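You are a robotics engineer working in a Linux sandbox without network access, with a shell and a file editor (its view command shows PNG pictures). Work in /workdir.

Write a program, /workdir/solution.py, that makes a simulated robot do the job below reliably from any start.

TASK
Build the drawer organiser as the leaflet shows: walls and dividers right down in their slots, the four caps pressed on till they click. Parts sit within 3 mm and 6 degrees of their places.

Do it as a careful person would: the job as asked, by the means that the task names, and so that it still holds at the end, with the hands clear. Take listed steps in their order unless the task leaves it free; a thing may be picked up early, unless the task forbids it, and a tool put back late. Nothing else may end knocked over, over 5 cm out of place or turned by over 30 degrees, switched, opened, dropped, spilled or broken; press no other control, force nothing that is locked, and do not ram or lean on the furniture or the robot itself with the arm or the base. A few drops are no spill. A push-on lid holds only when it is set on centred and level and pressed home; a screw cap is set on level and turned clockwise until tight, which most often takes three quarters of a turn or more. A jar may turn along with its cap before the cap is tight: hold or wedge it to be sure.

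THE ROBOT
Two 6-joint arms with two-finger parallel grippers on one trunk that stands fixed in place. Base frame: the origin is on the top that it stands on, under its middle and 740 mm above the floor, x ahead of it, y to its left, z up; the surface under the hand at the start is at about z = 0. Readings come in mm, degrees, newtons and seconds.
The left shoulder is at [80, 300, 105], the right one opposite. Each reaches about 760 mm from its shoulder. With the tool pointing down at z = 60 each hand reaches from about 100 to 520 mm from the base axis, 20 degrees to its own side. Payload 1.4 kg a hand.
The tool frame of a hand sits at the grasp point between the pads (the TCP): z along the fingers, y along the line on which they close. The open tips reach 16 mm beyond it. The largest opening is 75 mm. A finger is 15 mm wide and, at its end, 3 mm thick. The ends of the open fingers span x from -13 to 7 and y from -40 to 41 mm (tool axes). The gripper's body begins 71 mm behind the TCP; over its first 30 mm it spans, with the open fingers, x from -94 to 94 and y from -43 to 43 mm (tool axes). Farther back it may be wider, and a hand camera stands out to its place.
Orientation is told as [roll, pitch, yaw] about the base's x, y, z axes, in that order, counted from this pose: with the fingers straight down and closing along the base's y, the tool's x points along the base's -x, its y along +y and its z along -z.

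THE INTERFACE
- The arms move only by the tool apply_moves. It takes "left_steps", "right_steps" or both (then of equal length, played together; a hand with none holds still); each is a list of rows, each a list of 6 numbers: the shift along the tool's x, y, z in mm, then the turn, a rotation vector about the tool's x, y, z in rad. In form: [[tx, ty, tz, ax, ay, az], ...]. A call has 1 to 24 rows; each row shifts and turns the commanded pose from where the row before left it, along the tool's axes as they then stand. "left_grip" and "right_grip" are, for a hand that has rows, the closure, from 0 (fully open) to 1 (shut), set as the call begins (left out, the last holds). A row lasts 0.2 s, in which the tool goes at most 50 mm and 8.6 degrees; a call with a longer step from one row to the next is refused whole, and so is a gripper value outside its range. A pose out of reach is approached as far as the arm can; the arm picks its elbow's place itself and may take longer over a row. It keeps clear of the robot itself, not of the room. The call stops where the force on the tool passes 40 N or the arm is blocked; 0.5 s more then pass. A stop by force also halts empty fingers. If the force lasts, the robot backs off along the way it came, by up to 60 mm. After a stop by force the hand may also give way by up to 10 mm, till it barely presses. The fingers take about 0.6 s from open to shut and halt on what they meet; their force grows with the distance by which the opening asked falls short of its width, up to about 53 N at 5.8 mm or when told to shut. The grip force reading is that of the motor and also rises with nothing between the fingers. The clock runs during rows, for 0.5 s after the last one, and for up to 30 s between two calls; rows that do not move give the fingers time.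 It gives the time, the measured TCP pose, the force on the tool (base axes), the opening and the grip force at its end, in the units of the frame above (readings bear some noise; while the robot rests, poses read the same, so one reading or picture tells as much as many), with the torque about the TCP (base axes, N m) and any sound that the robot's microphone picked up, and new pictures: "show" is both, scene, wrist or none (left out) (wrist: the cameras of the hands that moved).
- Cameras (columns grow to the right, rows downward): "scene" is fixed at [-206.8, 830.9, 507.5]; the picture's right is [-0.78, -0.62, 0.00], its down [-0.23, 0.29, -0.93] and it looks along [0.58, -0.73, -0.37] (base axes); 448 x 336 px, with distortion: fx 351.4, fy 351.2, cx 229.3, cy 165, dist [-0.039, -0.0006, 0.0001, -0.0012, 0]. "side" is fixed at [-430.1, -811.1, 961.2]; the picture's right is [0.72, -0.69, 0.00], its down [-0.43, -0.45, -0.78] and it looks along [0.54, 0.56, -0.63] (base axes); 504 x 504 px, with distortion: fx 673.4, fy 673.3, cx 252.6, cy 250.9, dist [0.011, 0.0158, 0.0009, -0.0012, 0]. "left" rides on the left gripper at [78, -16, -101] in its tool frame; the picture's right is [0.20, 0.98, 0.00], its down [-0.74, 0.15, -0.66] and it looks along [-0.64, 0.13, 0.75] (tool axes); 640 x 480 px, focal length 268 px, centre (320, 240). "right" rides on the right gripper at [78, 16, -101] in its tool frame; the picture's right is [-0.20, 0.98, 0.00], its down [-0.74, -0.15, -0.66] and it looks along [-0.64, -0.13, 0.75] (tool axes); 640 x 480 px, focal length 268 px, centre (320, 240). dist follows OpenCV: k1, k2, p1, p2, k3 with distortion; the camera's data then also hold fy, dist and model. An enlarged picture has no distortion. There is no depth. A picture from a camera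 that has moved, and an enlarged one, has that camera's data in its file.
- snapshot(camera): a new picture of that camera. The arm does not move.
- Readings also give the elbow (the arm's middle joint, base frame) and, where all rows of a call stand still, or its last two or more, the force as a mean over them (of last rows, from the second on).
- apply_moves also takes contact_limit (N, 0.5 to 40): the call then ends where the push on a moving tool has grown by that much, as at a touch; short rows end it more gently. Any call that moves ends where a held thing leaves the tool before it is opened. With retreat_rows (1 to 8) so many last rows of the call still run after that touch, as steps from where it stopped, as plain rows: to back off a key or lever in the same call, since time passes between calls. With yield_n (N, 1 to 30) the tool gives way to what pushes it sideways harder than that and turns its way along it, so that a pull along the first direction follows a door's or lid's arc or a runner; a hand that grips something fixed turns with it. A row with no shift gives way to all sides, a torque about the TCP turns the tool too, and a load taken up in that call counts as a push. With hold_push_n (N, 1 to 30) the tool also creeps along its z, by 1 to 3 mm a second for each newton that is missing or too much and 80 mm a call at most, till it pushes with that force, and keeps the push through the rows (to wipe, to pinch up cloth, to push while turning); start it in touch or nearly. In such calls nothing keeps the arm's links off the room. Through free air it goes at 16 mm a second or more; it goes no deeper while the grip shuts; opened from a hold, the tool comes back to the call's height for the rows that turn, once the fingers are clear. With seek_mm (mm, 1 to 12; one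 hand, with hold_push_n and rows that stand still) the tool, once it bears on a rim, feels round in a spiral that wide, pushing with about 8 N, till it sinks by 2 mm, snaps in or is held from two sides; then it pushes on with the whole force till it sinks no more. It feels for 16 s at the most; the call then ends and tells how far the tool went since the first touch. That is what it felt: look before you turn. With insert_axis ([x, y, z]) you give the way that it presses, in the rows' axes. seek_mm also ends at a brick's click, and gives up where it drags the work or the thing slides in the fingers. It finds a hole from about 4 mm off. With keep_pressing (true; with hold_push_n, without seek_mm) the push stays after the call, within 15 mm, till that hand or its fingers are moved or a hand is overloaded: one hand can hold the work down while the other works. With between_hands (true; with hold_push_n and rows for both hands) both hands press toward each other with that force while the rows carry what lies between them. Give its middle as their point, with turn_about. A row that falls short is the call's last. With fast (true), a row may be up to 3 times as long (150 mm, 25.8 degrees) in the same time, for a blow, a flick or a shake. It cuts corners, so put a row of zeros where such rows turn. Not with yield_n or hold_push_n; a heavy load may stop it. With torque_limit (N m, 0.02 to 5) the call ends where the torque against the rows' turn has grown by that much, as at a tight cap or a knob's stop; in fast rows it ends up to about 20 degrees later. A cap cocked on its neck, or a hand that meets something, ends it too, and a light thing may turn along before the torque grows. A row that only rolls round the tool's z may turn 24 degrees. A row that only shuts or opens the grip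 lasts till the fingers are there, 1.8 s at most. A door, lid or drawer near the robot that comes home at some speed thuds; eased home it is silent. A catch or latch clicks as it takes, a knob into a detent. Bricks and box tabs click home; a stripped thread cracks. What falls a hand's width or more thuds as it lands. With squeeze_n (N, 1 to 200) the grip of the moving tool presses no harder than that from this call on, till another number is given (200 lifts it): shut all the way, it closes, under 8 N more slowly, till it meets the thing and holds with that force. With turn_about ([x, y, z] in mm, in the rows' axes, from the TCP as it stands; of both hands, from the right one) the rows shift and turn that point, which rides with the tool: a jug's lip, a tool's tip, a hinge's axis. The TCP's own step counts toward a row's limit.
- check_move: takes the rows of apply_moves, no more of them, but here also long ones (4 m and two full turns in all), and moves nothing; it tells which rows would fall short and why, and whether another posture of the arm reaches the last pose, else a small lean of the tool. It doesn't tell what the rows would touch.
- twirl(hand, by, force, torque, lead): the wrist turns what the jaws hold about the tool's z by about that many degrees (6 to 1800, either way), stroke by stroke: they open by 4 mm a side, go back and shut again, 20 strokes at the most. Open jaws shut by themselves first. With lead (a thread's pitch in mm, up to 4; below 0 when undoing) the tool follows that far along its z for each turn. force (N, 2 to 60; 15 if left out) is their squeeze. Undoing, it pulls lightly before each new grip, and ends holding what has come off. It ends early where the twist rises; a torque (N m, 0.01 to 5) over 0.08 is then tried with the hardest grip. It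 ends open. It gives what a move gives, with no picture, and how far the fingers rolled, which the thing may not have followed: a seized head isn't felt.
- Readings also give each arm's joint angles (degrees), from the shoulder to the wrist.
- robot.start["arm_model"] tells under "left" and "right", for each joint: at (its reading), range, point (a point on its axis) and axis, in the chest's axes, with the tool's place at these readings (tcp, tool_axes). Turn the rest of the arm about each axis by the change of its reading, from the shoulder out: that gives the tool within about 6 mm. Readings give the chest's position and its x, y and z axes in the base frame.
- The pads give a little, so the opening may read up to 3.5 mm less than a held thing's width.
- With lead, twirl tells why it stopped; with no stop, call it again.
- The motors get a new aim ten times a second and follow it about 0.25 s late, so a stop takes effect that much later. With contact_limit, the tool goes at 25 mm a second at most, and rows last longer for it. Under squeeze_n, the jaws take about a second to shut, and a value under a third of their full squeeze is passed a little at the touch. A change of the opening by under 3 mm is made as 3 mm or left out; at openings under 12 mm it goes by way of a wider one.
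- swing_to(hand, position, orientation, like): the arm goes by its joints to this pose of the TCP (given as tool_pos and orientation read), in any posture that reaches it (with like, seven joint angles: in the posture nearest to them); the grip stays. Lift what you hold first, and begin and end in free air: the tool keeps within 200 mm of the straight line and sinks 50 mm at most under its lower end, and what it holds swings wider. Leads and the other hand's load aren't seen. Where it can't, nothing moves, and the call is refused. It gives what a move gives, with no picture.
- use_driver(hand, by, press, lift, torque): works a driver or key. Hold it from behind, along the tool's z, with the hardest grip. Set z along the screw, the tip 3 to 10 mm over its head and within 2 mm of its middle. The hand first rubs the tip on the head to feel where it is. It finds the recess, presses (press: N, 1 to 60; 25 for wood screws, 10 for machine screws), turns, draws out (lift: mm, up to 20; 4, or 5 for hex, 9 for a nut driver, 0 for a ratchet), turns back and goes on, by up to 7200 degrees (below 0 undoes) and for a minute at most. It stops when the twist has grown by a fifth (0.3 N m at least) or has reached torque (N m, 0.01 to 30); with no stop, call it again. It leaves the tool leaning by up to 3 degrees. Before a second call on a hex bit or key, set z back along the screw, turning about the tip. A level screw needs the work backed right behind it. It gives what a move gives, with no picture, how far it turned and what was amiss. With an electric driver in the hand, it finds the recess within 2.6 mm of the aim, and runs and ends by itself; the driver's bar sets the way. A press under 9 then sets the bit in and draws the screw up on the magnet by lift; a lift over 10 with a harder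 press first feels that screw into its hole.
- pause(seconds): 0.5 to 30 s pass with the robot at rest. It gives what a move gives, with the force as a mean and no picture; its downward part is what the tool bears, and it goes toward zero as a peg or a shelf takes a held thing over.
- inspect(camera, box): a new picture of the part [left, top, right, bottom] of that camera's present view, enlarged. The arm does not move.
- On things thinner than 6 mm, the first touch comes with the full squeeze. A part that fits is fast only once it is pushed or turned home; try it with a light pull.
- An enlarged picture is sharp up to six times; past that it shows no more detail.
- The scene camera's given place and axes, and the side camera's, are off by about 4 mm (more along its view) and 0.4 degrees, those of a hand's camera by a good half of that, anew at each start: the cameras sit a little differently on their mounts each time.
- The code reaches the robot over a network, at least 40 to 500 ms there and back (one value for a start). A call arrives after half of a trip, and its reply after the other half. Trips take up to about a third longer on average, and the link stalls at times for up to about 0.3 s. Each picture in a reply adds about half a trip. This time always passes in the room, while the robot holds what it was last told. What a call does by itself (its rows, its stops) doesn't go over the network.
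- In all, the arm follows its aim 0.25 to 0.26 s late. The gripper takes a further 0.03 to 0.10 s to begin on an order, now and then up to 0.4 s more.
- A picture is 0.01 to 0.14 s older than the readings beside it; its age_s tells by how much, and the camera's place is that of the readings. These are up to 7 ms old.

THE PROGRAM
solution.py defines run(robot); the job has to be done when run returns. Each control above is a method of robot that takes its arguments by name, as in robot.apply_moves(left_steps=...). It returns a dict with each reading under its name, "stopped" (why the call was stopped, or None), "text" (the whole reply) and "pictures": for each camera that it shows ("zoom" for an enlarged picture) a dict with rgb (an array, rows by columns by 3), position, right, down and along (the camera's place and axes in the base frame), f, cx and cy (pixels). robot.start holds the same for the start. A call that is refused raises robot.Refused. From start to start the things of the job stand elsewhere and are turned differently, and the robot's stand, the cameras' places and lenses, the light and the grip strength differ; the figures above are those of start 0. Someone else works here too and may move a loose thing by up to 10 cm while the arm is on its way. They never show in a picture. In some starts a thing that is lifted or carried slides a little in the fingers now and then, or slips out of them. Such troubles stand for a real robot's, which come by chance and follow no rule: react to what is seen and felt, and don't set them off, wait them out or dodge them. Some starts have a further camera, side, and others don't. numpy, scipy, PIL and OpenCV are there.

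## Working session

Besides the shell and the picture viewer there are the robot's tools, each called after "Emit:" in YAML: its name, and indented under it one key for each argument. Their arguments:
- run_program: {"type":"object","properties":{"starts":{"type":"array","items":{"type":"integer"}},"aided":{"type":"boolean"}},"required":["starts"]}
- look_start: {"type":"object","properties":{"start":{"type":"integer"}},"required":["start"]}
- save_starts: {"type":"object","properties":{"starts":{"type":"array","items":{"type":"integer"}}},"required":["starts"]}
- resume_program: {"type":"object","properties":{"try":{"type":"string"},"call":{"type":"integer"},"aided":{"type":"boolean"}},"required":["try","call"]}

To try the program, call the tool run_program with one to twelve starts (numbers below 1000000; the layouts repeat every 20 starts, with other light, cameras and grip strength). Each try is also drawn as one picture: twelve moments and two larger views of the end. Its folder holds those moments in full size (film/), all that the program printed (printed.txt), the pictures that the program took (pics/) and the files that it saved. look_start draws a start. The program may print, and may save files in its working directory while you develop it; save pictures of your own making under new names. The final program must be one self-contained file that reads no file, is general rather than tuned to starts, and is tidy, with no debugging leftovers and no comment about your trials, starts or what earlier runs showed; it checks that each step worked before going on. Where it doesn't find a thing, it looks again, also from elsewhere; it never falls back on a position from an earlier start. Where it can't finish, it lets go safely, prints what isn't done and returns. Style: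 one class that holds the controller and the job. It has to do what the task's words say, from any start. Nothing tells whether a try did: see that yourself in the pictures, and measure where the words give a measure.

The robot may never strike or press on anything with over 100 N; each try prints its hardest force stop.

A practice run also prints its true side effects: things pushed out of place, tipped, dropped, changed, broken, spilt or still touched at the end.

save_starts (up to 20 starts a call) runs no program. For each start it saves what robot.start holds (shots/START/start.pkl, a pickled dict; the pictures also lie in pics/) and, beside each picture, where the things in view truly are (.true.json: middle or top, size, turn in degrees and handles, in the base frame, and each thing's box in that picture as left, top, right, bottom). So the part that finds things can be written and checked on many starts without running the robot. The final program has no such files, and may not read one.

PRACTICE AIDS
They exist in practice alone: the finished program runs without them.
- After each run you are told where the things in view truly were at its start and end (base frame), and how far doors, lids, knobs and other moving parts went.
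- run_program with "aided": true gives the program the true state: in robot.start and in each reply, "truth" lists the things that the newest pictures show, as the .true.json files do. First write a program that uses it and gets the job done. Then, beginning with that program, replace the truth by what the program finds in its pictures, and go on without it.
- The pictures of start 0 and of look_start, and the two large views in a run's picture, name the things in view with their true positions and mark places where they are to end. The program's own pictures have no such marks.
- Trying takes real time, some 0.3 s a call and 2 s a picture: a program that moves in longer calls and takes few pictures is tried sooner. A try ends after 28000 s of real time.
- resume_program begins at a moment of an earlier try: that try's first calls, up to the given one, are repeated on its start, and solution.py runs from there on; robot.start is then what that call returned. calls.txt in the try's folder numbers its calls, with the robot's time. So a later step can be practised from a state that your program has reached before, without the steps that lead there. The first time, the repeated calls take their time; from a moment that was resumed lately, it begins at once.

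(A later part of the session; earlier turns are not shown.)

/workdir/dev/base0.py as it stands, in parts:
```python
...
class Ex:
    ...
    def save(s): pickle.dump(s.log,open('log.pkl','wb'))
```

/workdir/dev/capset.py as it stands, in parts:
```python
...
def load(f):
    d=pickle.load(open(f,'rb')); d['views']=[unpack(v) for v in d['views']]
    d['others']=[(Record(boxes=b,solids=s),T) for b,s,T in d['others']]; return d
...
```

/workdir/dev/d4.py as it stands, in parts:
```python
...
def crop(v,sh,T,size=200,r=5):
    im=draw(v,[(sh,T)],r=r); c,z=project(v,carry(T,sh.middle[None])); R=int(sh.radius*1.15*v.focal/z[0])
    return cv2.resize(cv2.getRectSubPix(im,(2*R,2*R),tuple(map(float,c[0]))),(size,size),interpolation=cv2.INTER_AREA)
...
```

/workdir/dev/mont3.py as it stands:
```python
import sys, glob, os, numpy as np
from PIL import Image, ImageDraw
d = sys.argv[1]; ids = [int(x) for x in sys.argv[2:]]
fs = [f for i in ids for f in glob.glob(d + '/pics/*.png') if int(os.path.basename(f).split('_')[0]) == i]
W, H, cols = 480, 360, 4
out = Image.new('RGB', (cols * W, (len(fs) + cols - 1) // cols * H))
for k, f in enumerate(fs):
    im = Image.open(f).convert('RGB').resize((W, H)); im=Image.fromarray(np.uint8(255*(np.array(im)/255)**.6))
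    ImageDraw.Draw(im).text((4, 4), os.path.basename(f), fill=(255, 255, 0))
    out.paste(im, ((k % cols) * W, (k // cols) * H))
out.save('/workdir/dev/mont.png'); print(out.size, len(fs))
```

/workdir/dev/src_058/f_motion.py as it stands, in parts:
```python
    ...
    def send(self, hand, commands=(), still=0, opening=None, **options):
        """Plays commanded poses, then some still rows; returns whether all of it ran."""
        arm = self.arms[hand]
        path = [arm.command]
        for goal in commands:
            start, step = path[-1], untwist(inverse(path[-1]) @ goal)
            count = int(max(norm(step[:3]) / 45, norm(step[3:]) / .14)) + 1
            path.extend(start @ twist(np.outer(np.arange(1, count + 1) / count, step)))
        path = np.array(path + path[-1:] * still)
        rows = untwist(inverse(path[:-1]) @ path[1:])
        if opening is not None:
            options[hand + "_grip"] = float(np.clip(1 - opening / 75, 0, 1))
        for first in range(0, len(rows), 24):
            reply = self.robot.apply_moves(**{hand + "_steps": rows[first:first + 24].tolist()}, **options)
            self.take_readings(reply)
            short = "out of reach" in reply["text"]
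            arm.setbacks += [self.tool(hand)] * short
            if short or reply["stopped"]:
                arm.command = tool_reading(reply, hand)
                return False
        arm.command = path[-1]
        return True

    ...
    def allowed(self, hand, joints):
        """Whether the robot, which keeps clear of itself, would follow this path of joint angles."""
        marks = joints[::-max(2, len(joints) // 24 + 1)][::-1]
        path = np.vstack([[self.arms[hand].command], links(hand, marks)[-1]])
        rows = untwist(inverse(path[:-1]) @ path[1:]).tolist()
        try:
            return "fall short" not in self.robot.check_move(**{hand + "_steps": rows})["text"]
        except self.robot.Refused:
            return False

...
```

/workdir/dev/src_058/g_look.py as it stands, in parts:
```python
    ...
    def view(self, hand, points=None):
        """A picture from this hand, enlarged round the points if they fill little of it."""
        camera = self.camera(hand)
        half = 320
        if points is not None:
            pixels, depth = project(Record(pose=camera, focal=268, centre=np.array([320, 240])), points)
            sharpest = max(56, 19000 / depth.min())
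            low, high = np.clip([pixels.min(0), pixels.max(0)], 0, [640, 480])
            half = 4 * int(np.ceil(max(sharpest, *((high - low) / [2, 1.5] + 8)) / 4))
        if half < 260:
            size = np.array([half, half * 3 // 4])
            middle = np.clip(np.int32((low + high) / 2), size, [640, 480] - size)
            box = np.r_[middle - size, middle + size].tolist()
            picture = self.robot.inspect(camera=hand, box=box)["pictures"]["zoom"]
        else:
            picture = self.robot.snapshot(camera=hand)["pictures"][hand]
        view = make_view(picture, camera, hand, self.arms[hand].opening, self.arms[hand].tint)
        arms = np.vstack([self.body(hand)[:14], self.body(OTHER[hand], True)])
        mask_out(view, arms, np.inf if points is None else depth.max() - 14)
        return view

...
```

View /workdir/dev/mont.png

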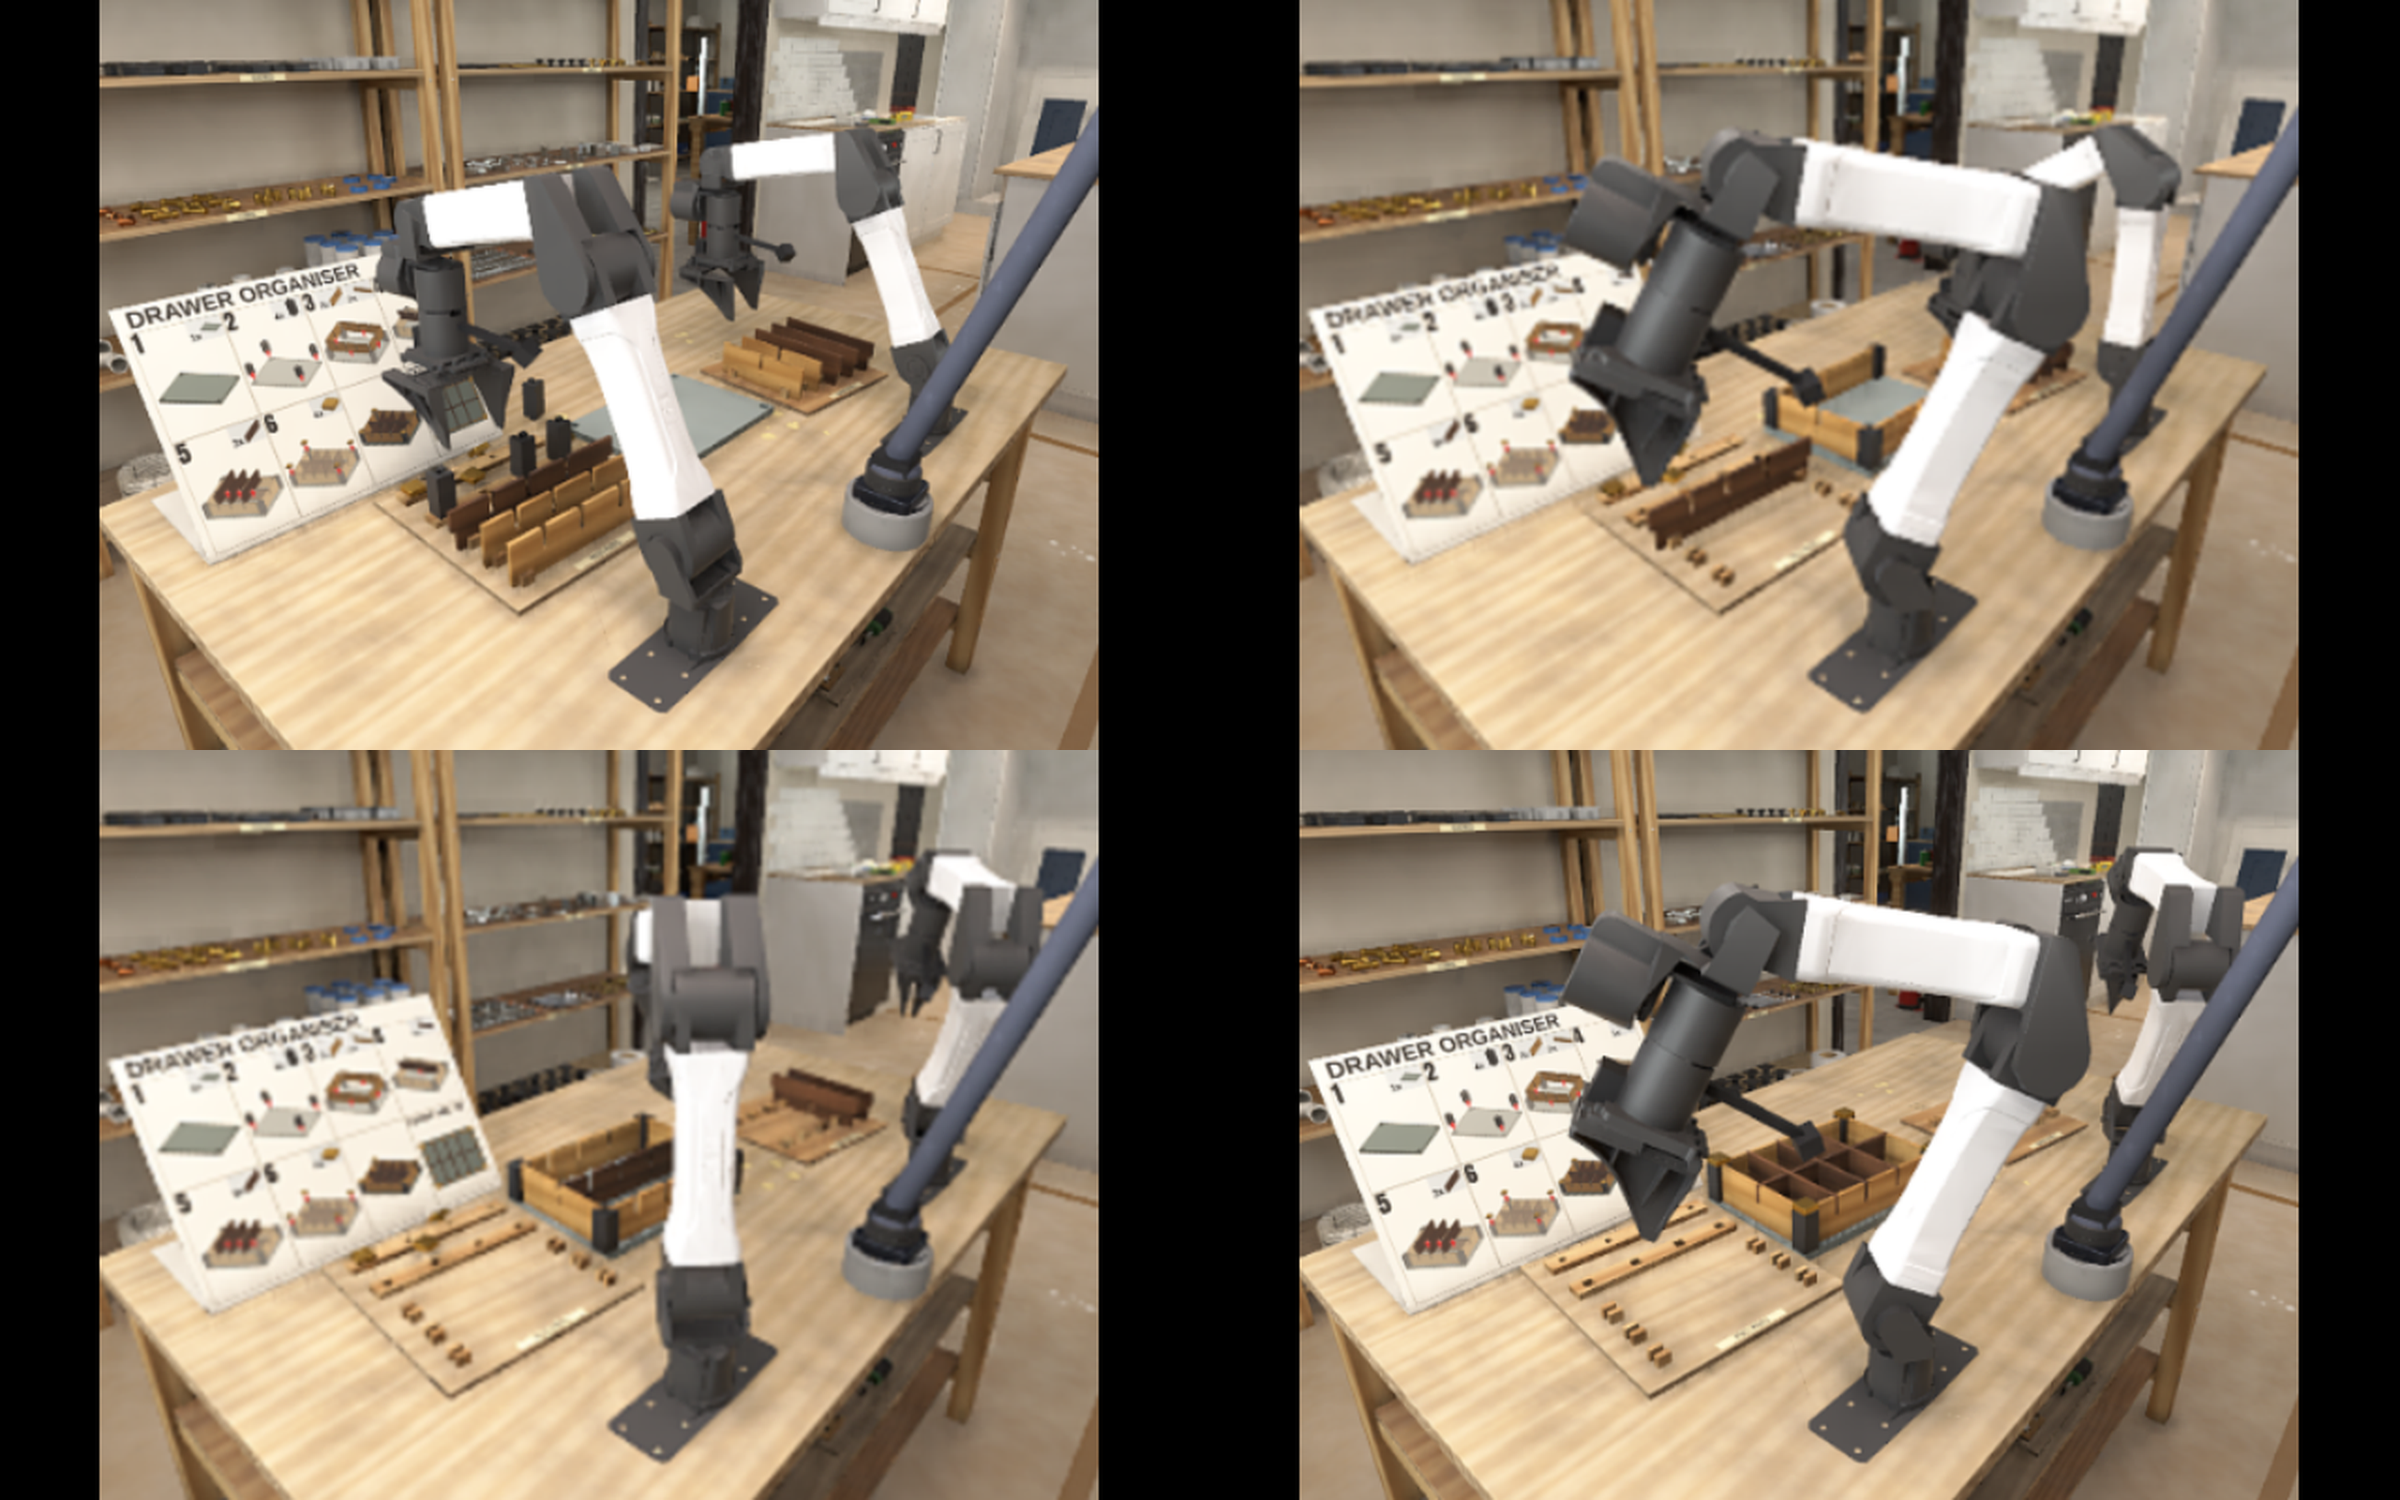

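```bash
cd /workdir/dev; python3 mont3.py ../runs/058_start503 683 691 696 697 698 722 729 735 742 764 769 775; python3 - <<'EOF'
import json,glob,os
d='/workdir/runs/058_start503'
for f in sorted(glob.glob(d+'/pics/*.json'),key=lambda f:int(os.path.basename(f).split('_')[0])):
    n=int(os.path.basename(f).split('_')[0])
    if 650<n<800:
        j=json.load(open(f)); print(os.path.basename(f),j['position'],j['along'])
EOF
sed -n '650,745p' ../runs/058_start503/calls.txt | tr '\n' ';' | sed 's/apply_moves/A/g; s/check_move/c/g; s/snapshot/SNAP/g'
```

```text
(1920, 1080) 12
652_left.json [263.1, 359.4, 172.0] [0.1383, -0.7765, -0.6148]
659_left.json [250.3, 46.2, 215.4] [0.1408, -0.7807, -0.6088]
660_left.json [250.3, 46.2, 215.4] [0.1408, -0.7807, -0.6088]
683_right.json [238.3, -263.5, 173.0] [0.7429, -0.2269, -0.6298]
691_right.json [280.0, -158.6, 217.4] [0.7658, -0.1184, -0.6321]
692_right.json [280.0, -158.6, 217.4] [0.7658, -0.1184, -0.6321]
696_left.json [408.3, 36.9, 164.7] [-0.3987, -0.9165, -0.0334]
697_right.json [280.1, -158.5, 217.5] [0.7661, -0.1183, -0.6317]
698_right.json [280.1, -158.5, 217.5] [0.7661, -0.1183, -0.6317]
699_zoom.json [408.3, 36.9, 164.8] [-0.3988, -0.9165, -0.0335]
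722_left.json [365.5, 156.4, 264.9] [-0.1979, -0.8945, -0.4008]
729_right.json [207.0, -197.9, 255.1] [0.7161, 0.2059, -0.667]
735_left.json [310.6, 374.3, 153.7] [0.1343, -0.8692, -0.4759]
742_left.json [339.6, 63.5, 195.1] [0.154, -0.8712, -0.4662]
743_left.json [339.6, 63.5, 195.1] [0.154, -0.8712, -0.4661]
764_left.json [278.0, 135.4, 254.3] [0.6867, -0.4736, -0.5516]
769_right.json [280.6, -244.7, 260.0] [0.5653, 0.3452, -0.7492]
775_left.json [204.7, 163.3, 194.0] [0.7086, -0.5117, -0.4859]
776_zoom.json [204.7, 163.3, 194.0] [0.7086, -0.5117, -0.4859]
783_right.json [207.1, -57.3, 173.4] [0.4925, 0.82, -0.2918]
784_zoom.json [207.1, -57.3, 173.4] [0.4925, 0.82, -0.2918]
787_right.json [233.5, -309.5, 156.1] [0.8458, -0.2411, -0.476]
798_right.json [277.7, 34.1, 208.8] [0.8616, -0.1298, -0.4908]
799_right.json [277.8, 34.0, 208.7] [0.8615, -0.1299, -0.4909]
650 1026.9 s A;651 1027.7 s A;652 1028.6 s A;653 1032.1 s A;654 1033.3 s A;655 1034.8 s A;656 1036.3 s A;657 1037.7 s A;658 1039.2 s A;659 1040.7 s A;660 1041.5 s A;661 1041.7 s c;662 1043.2 s A;663 1045.5 s A;664 1047.3 s A;665 1047.5 s c;666 1052.6 s A;667 1052.8 s c;668 1055.4 s A;669 1055.6 s SNAP;670 1056.0 s c;671 1061.4 s A;672 1066.1 s A;673 1066.3 s c;674 1071.1 s A;675 1071.3 s SNAP;676 1072.9 s c;677 1077.8 s A;678 1077.9 s c;679 1083.4 s A;680 1085.1 s A;681 1085.2 s SNAP;682 1086.7 s A;683 1088.0 s A;684 1090.0 s A;685 1092.1 s A;686 1092.3 s c;687 1096.6 s A;688 1096.8 s SNAP;689 1097.1 s SNAP;690 1098.7 s A;691 1099.6 s A;692 1100.5 s A;693 1101.3 s A;694 1102.2 s A;695 1103.1 s A;696 1104.9 s A;697 1106.4 s A;698 1107.3 s A;699 1109.1 s A;700 1110.6 s A;701 1112.1 s A;702 1112.9 s A;703 1113.1 s c;704 1114.6 s A;705 1116.8 s A;706 1118.5 s A;707 1118.7 s c;708 1122.6 s A;709 1122.8 s SNAP;710 1123.1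 s c;711 1128.6 s A;712 1128.8 s c;713 1133.4 s A;714 1133.6 s SNAP;715 1135.2 s c;716 1139.9 s A;717 1140.1 s c;718 1145.6 s A;719 1146.4 s A;720 1146.6 s SNAP;721 1146.9 s inspect;722 1147.2 s c;723 1152.7 s A;724 1153.5 s A;725 1153.7 s c;726 1159.2 s A;727 1160.7 s A;728 1160.8 s SNAP;729 1161.1 s inspect;730 1161.8 s c;731 1166.4 s A;732 1166.6 s SNAP;733 1168.1 s A;734 1169.3 s A;735 1170.2 s A;736 1171.0 s A;737 1171.9 s A;738 1174.0 s A;739 1176.0 s A;740 1176.3 s c;741 1180.8 s A;742 1181.0 s SNAP;743 1182.1 s SNAP;744 1182.6 s c;745 1188.0 s A;
```

View /workdir/dev/mont.png

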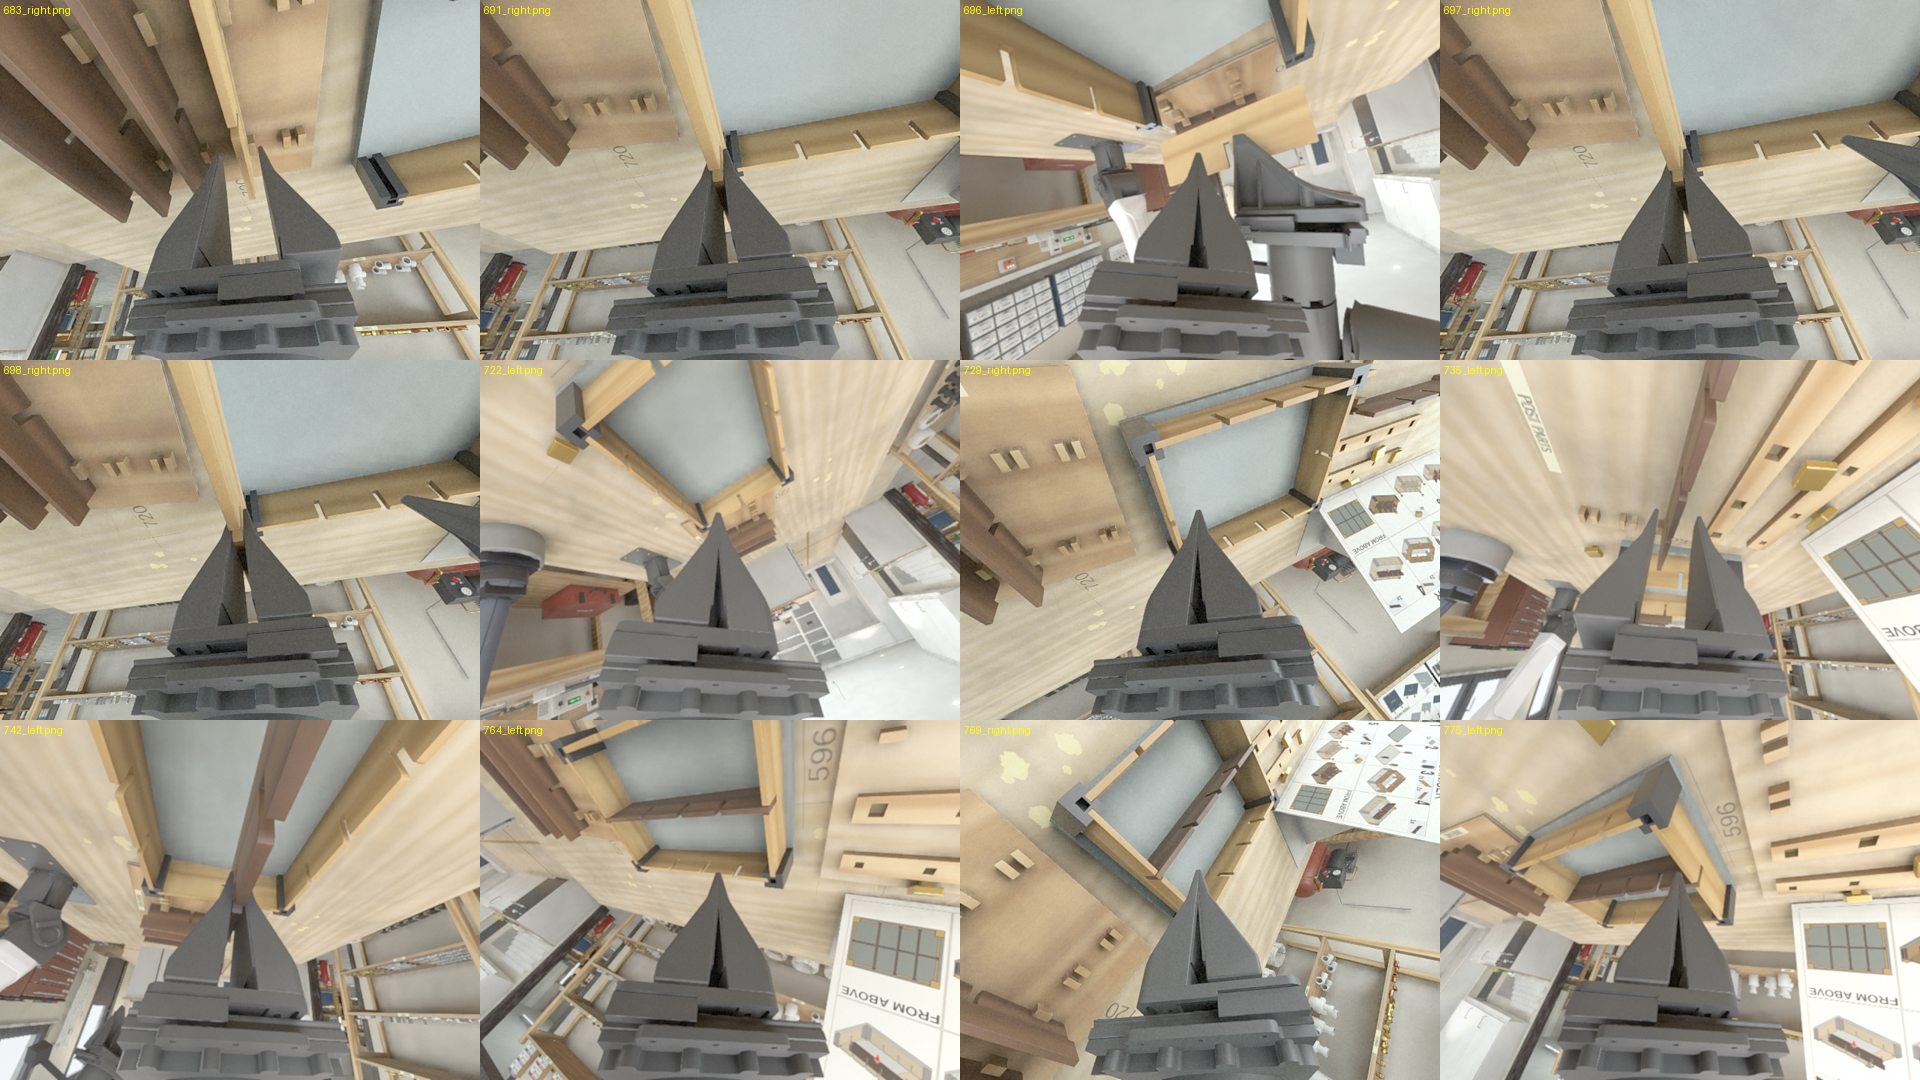

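```bash
cd /workdir/dev; python3 - <<'EOF'
import json,glob,os
d='/workdir/runs/058_start503'
for f in sorted(glob.glob(d+'/pics/*.json'),key=lambda f:int(os.path.basename(f).split('_')[0])):
    n=int(os.path.basename(f).split('_')[0])
    if 780<n<900:
        j=json.load(open(f)); print(os.path.basename(f),j['position'],j['along'])
EOF
sed -n '728,830p' ../runs/058_start503/calls.txt | tr '\n' ';' | sed 's/apply_moves/A/g; s/check_move/c/g; s/snapshot/SNAP/g'; python3 mont3.py ../runs/058_start503 776 783 784 787 798 803 804 806 812 815 816 $(ls ../runs/058_start503/pics | grep png | awk -F_ '$1>816 && $1<870 {print $1}' | sort -n | head -5)
```

```text
783_right.json [207.1, -57.3, 173.4] [0.4925, 0.82, -0.2918]
784_zoom.json [207.1, -57.3, 173.4] [0.4925, 0.82, -0.2918]
787_right.json [233.5, -309.5, 156.1] [0.8458, -0.2411, -0.476]
798_right.json [277.7, 34.1, 208.8] [0.8616, -0.1298, -0.4908]
799_right.json [277.8, 34.0, 208.7] [0.8615, -0.1299, -0.4909]
803_left.json [368.1, 274.0, 209.3] [0.4178, -0.9077, -0.0401]
804_right.json [277.9, 34.1, 208.4] [0.8612, -0.1303, -0.4913]
805_right.json [277.9, 34.1, 208.4] [0.8612, -0.1303, -0.4913]
806_zoom.json [368.1, 274.0, 209.3] [0.4178, -0.9077, -0.0401]
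812_right.json [285.0, -92.6, 227.7] [0.8159, 0.2806, -0.5054]
815_zoom.json [251.3, 91.8, 226.1] [0.7481, -0.5012, -0.4348]
816_right.json [285.0, -92.7, 227.6] [0.816, 0.2805, -0.5054]
834_left.json [218.3, 113.9, 213.1] [0.4064, -0.8453, -0.3469]
838_zoom.json [308.9, -200.1, 208.4] [-0.3249, 0.9354, -0.1395]
839_left.json [218.3, 113.8, 213.4] [0.4064, -0.8457, -0.3459]
854_right.json [205.6, 163.6, 163.1] [0.9539, -0.2202, -0.204]
855_right.json [205.6, 163.6, 163.1] [0.9539, -0.2202, -0.204]
875_right.json [226.8, -358.1, 154.6] [0.8395, -0.2517, -0.4814]
887_right.json [273.1, 38.7, 203.4] [0.8391, -0.2005, -0.5058]
888_right.json [273.1, 38.7, 203.4] [0.8391, -0.2005, -0.5057]
728 1160.8 s SNAP;729 1161.1 s inspect;730 1161.8 s c;731 1166.4 s A;732 1166.6 s SNAP;733 1168.1 s A;734 1169.3 s A;735 1170.2 s A;736 1171.0 s A;737 1171.9 s A;738 1174.0 s A;739 1176.0 s A;740 1176.3 s c;741 1180.8 s A;742 1181.0 s SNAP;743 1182.1 s SNAP;744 1182.6 s c;745 1188.0 s A;746 1189.7 s A;747 1189.9 s SNAP;748 1190.2 s SNAP;749 1190.5 s SNAP;750 1190.7 s inspect;751 1192.6 s c;752 1198.1 s A;753 1199.8 s A;754 1200.0 s c;755 1204.2 s A;756 1204.4 s SNAP;757 1204.8 s c;758 1210.3 s A;759 1210.4 s inspect;760 1210.7 s SNAP;761 1212.2 s A;762 1213.5 s A;763 1214.3 s A;764 1215.2 s A;765 1216.1 s A;766 1216.9 s A;767 1217.8 s A;768 1219.9 s A;769 1220.8 s A;770 1221.0 s c;771 1222.4 s A;772 1224.5 s A;773 1224.7 s c;774 1229.5 s A;775 1230.1 s c;776 1232.9 s A;777 1233.1 s SNAP;778 1233.6 s c;779 1239.2 s A;780 1243.5 s A;781 1243.7 s inspect;782 1243.9 s SNAP;783 1245.5 s A;784 1246.7 s A;785 1247.6 s A;786 1249.6 s A;787 1250.5 s A;788 1250.7 s c;789 1252.1 s A;790 1254.2 s A;791 1254.4 s c;792 1259.8 s A;793 1260.9 s A;794 1261.2 s c;795 1266.7 s A;796 1269.1 s A;797 1269.3 s SNAP;798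 1269.6 s SNAP;799 1271.2 s A;800 1272.1 s A;801 1274.0 s A;802 1275.4 s A;803 1276.3 s A;804 1277.2 s A;805 1278.0 s A;806 1278.9 s A;807 1279.8 s A;808 1281.7 s A;809 1283.2 s A;810 1284.1 s A;811 1284.2 s c;812 1285.7 s A;813 1288.0 s A;814 1289.8 s A;815 1290.2 s c;816 1295.7 s A;817 1296.7 s A;818 1296.9 s SNAP;819 1298.3 s A;820 1299.6 s A;821 1300.4 s A;822 1301.3 s A;823 1302.2 s A;824 1303.0 s A;825 1305.1 s A;826 1307.2 s A;827 1307.5 s c;828 1312.5 s A;829 1312.7 s SNAP;830 1313.0 s SNAP;(1920, 1440) 16
```

View /workdir/dev/mont.png

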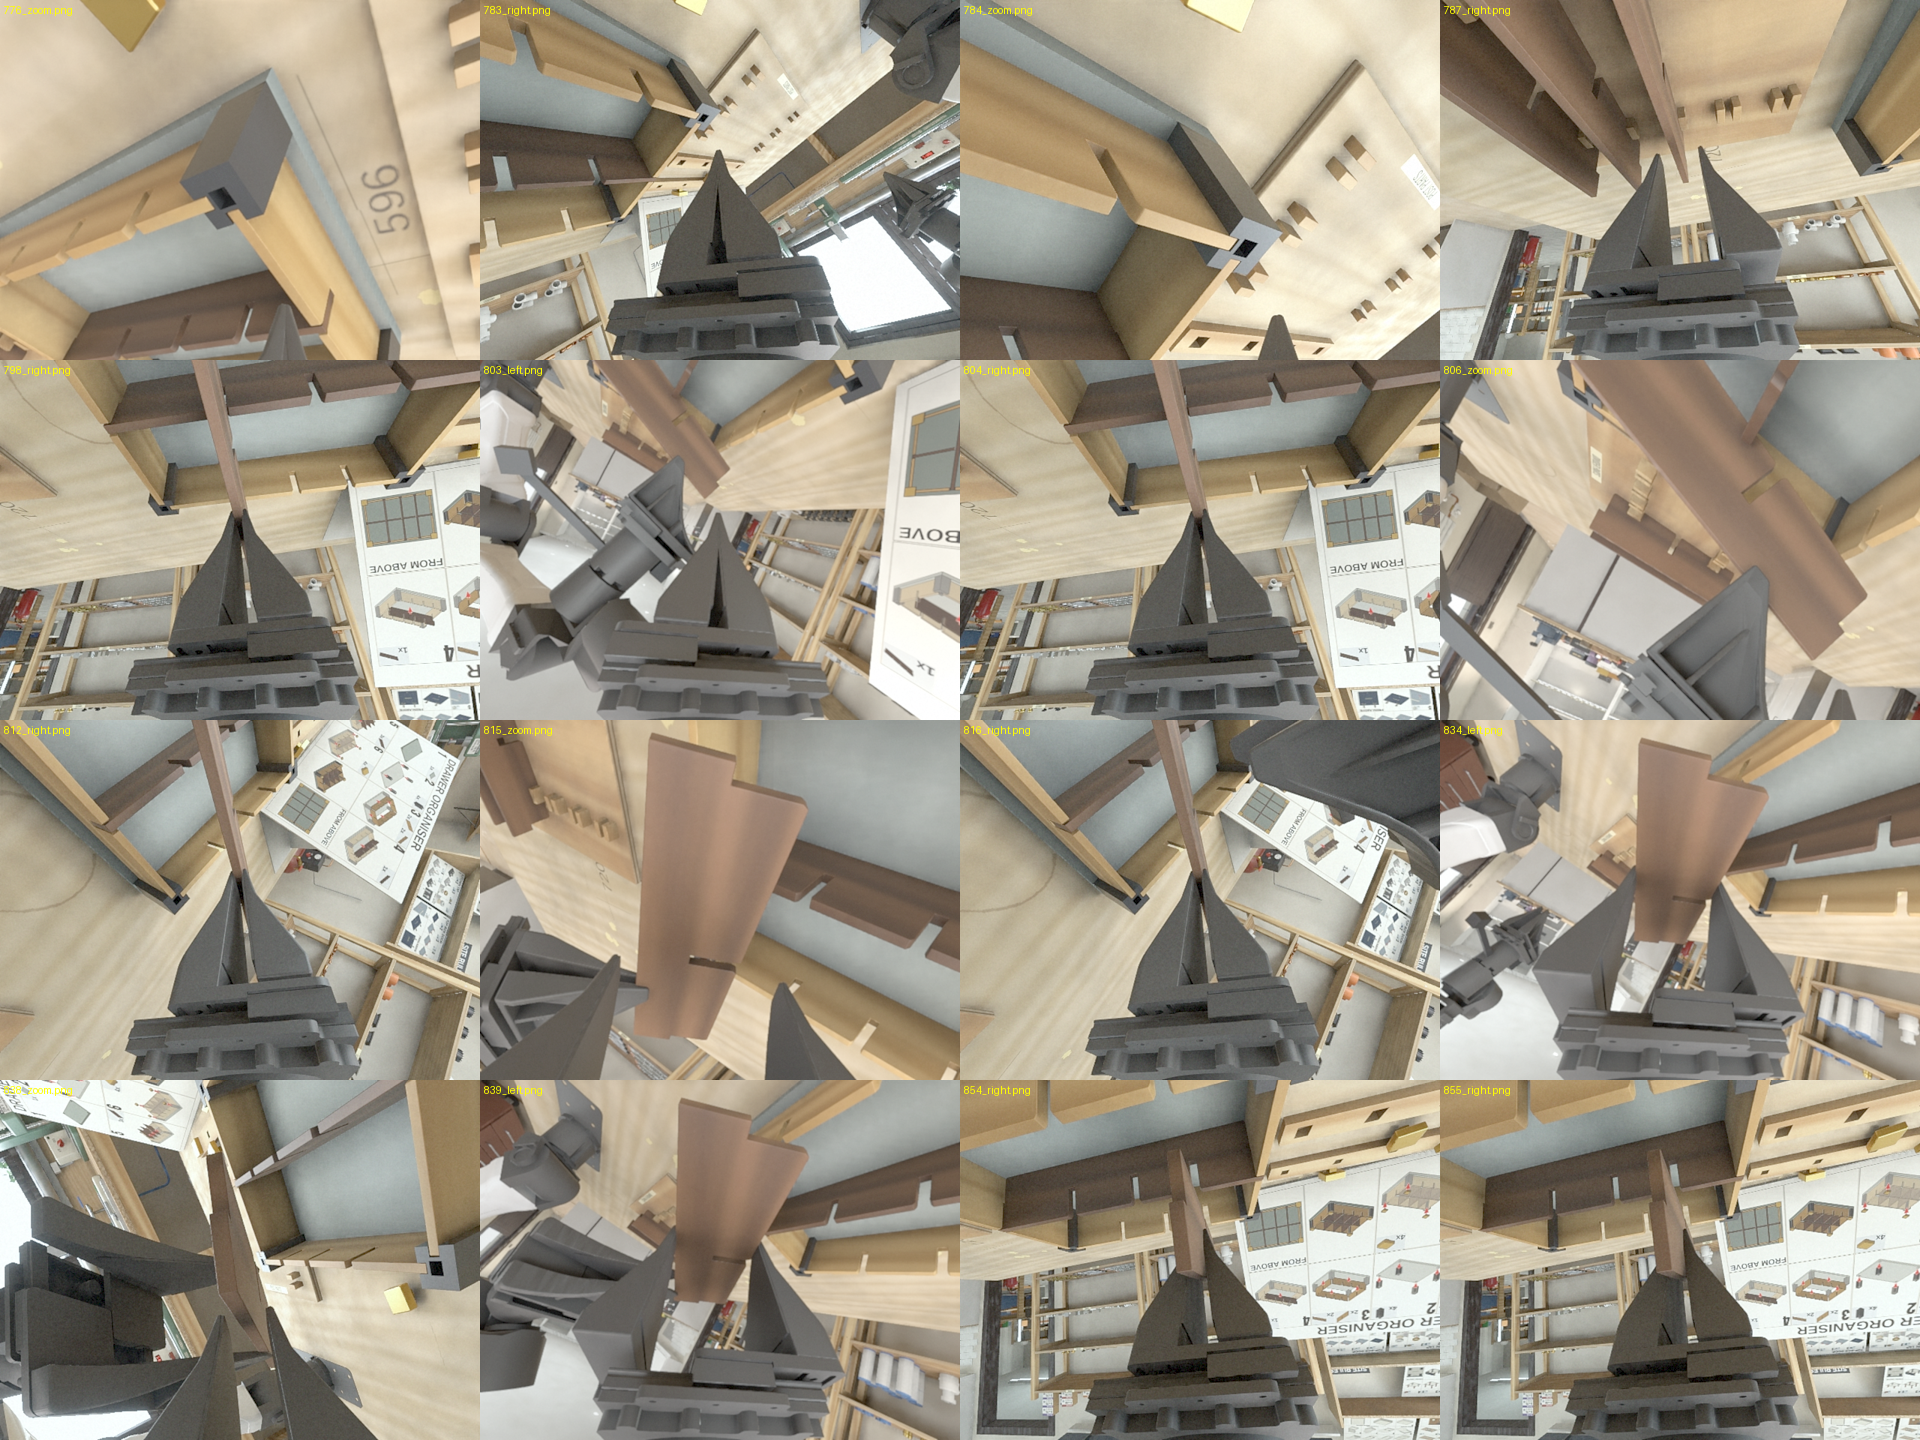

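```bash
cd /workdir/runs/058_start503; ls pics | sort -n | head -8; cat pics/000_scene.json; echo; cat pics/806_zoom.json; echo; cat pics/803_left.json; echo; cat pics/798_right.json; echo; cat pics/787_right.json; python3 - <<'EOF'
from PIL import Image
a=Image.open('pics/806_zoom.png').convert('RGB'); b=Image.open('pics/803_left.png').convert('RGB')
print(a.size,b.size)
c=Image.open('film/07_1003s.png').convert('RGB').crop((180,200,420,360)).resize((960,640),Image.LANCZOS)
d=Image.open('film/11_2255s.png').convert('RGB').crop((160,200,400,360)).resize((960,640),Image.LANCZOS)
out=Image.new('RGB',(1920,1280)); out.paste(a,(0,0)); out.paste(b,(960,0)); out.paste(c,(0,640)); out.paste(d,(960,640)); out.save('/workdir/dev/mont.png')
EOF
```

```text
000_left.json
000_left.png
000_right.json
000_right.png
000_scene.json
000_scene.png
000_side.json
000_side.png
{"position": [-258.7, 788.2, 525.8], "right": [-0.7476, -0.6642, 0.0], "down": [-0.255, 0.287, -0.9234], "along": [0.6133, -0.6903, -0.3839], "f": 337.0, "cx": 229.3, "cy": 165.0, "fy": 336.7, "dist": [-0.039, -0.0006, 0.0001, -0.0012, 0], "model": "radial", "age_s": 0.096}
{"position": [368.1, 274.0, 209.3], "right": [0.7981, 0.3877, -0.4613], "down": [0.4343, 0.1606, 0.8863], "along": [0.4178, -0.9077, -0.0401], "f": 579.5, "cx": 540.5, "cy": 518.9, "age_s": 0.019}
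{"position": [368.1, 274.0, 209.3], "right": [0.7981, 0.3878, -0.4613], "down": [0.4343, 0.1607, 0.8863], "along": [0.4178, -0.9077, -0.0401], "f": 268.0, "cx": 320.0, "cy": 240.0, "age_s": 0.016}
{"position": [277.7, 34.1, 208.8], "right": [0.2064, 0.9728, 0.1051], "down": [0.4638, -0.1919, 0.8649], "along": [0.8616, -0.1298, -0.4908], "f": 268.0, "cx": 320.0, "cy": 240.0, "age_s": 0.048}
{"position": [233.5, -309.5, 156.1], "right": [0.3238, 0.941, 0.099], "down": [0.424, -0.2379, 0.8739], "along": [0.8458, -0.2411, -0.476], "f": 268.0, "cx": 320.0, "cy": 240.0, "age_s": 0.033}(640, 480) (640, 480)
```

View /workdir/dev/mont.png

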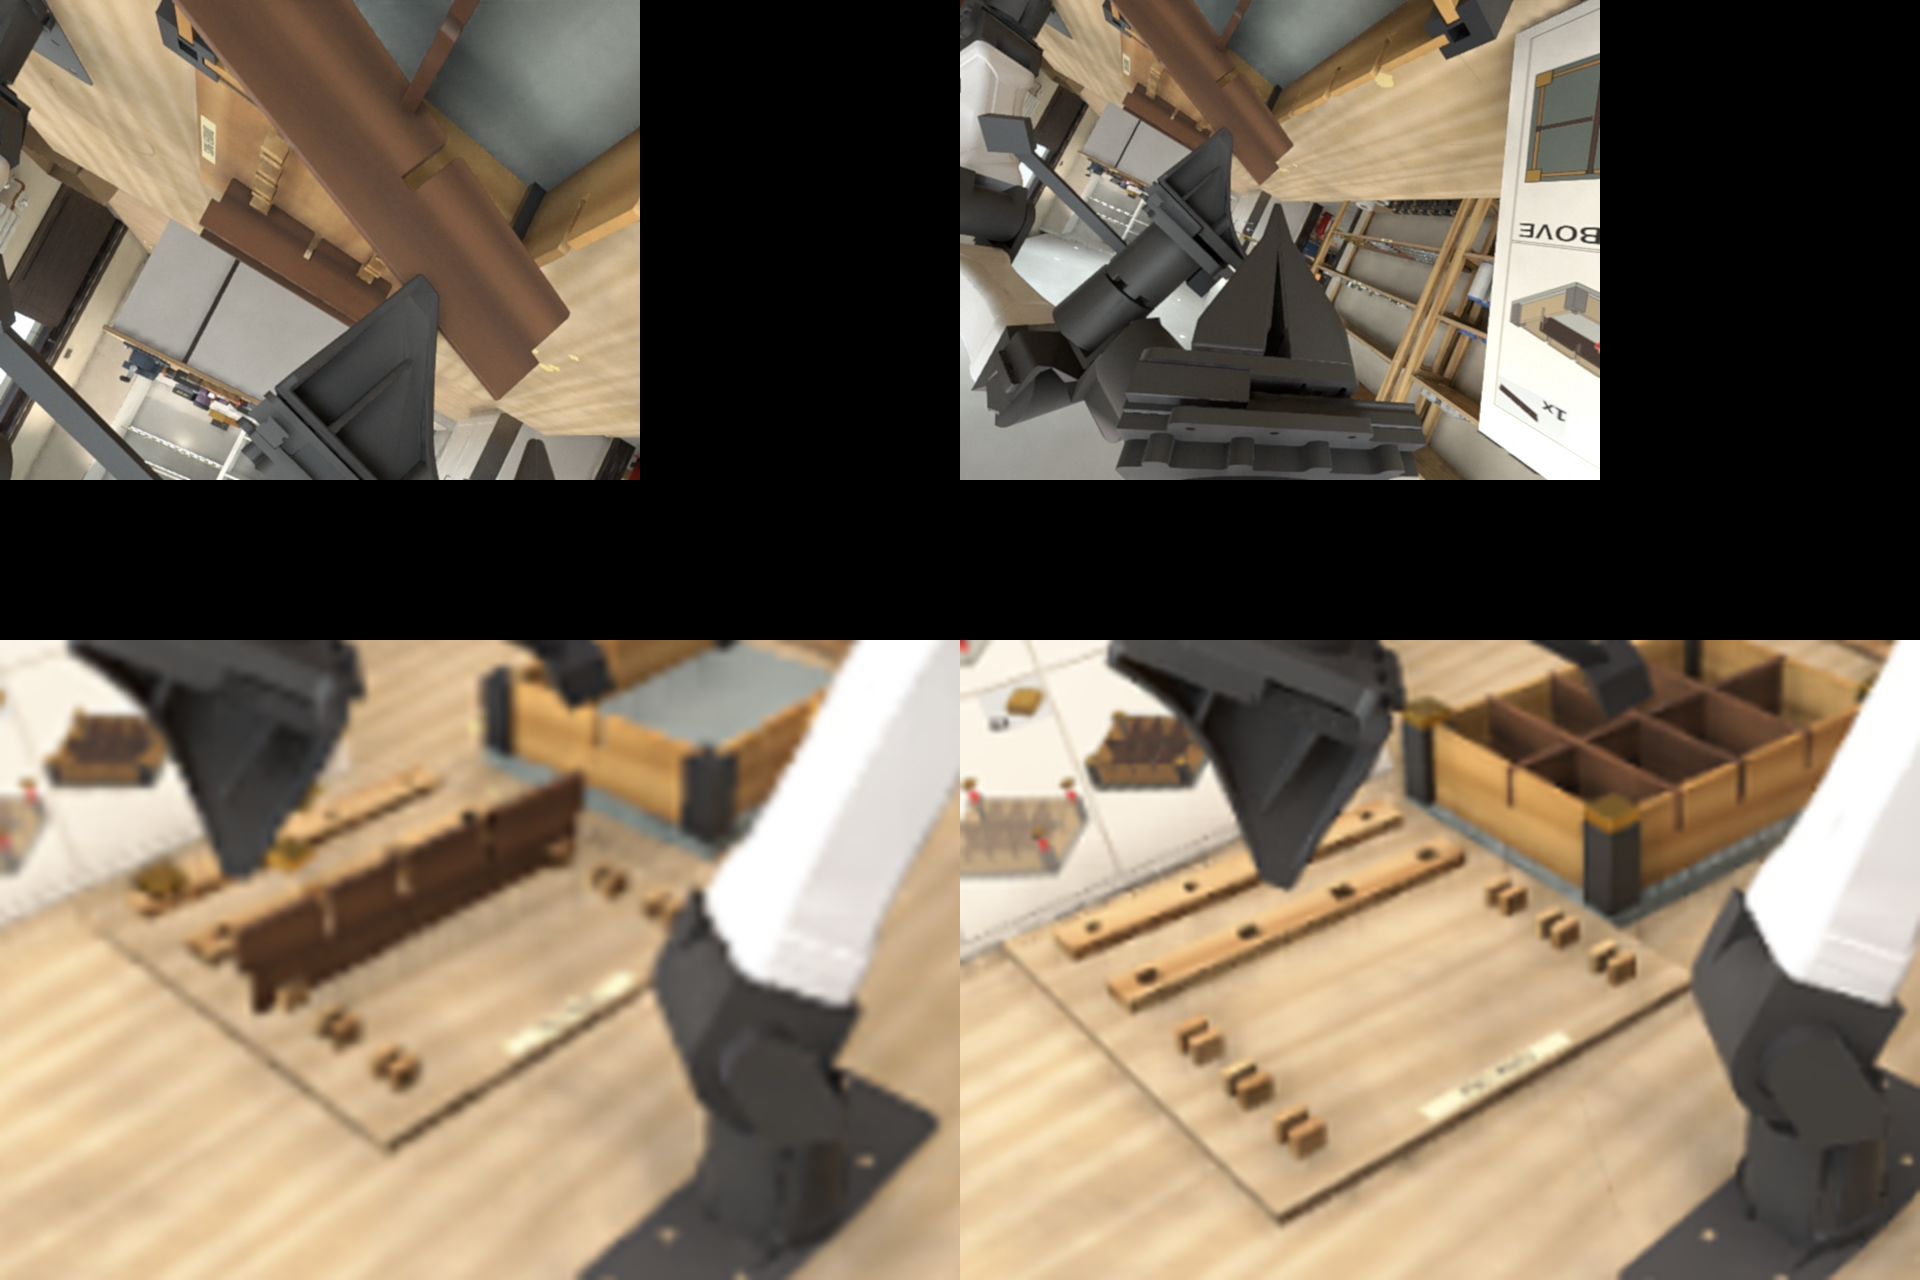

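```bash
cd /workdir/runs/058_start503; python3 - <<'EOF'
import json,numpy as np
def ray(j,u,v): return np.array(j['along'])+np.array(j['right'])*(u-j['cx'])/j['f']+np.array(j['down'])*(v-j['cy'])/j['f']
j=json.load(open('pics/000_scene.json'))
def ground(fx,fy):
    u=(fx-53.3)*448/533.3; v=fy*336/400; r=ray(j,u,v); p=np.array(j['position']); return p+r*(-p[2]/r[2])
a=ground(180+390/4,200+(1150-640)/4); b=ground(160+(1280-960)/4,200+(1222-640)/4)
print(a,b,b-a)
j=json.load(open('pics/806_zoom.json')); p=np.array(j['position'])
for name,(u,v) in dict(top1=(182,0),top2=(498,398),bot1=(352,0),bot2=(569,314),tip=(430,285)).items():
    r=ray(j,u,v); print(name,(p+r*((45-p[1])/r[1])).round(1))
EOF
```

```text
[217.4600728  392.60710898   0.        ] [232.59346635 469.36757663   0.        ] [15.13339355 76.76046765  0.        ]
top1 [285.7  45.  112.1]
top2 [431.5  45.  164.1]
bot1 [323.2  45.   76.4]
bot2 [441.6  45.  118.2]
tip [387.9  45.  141.5]
```

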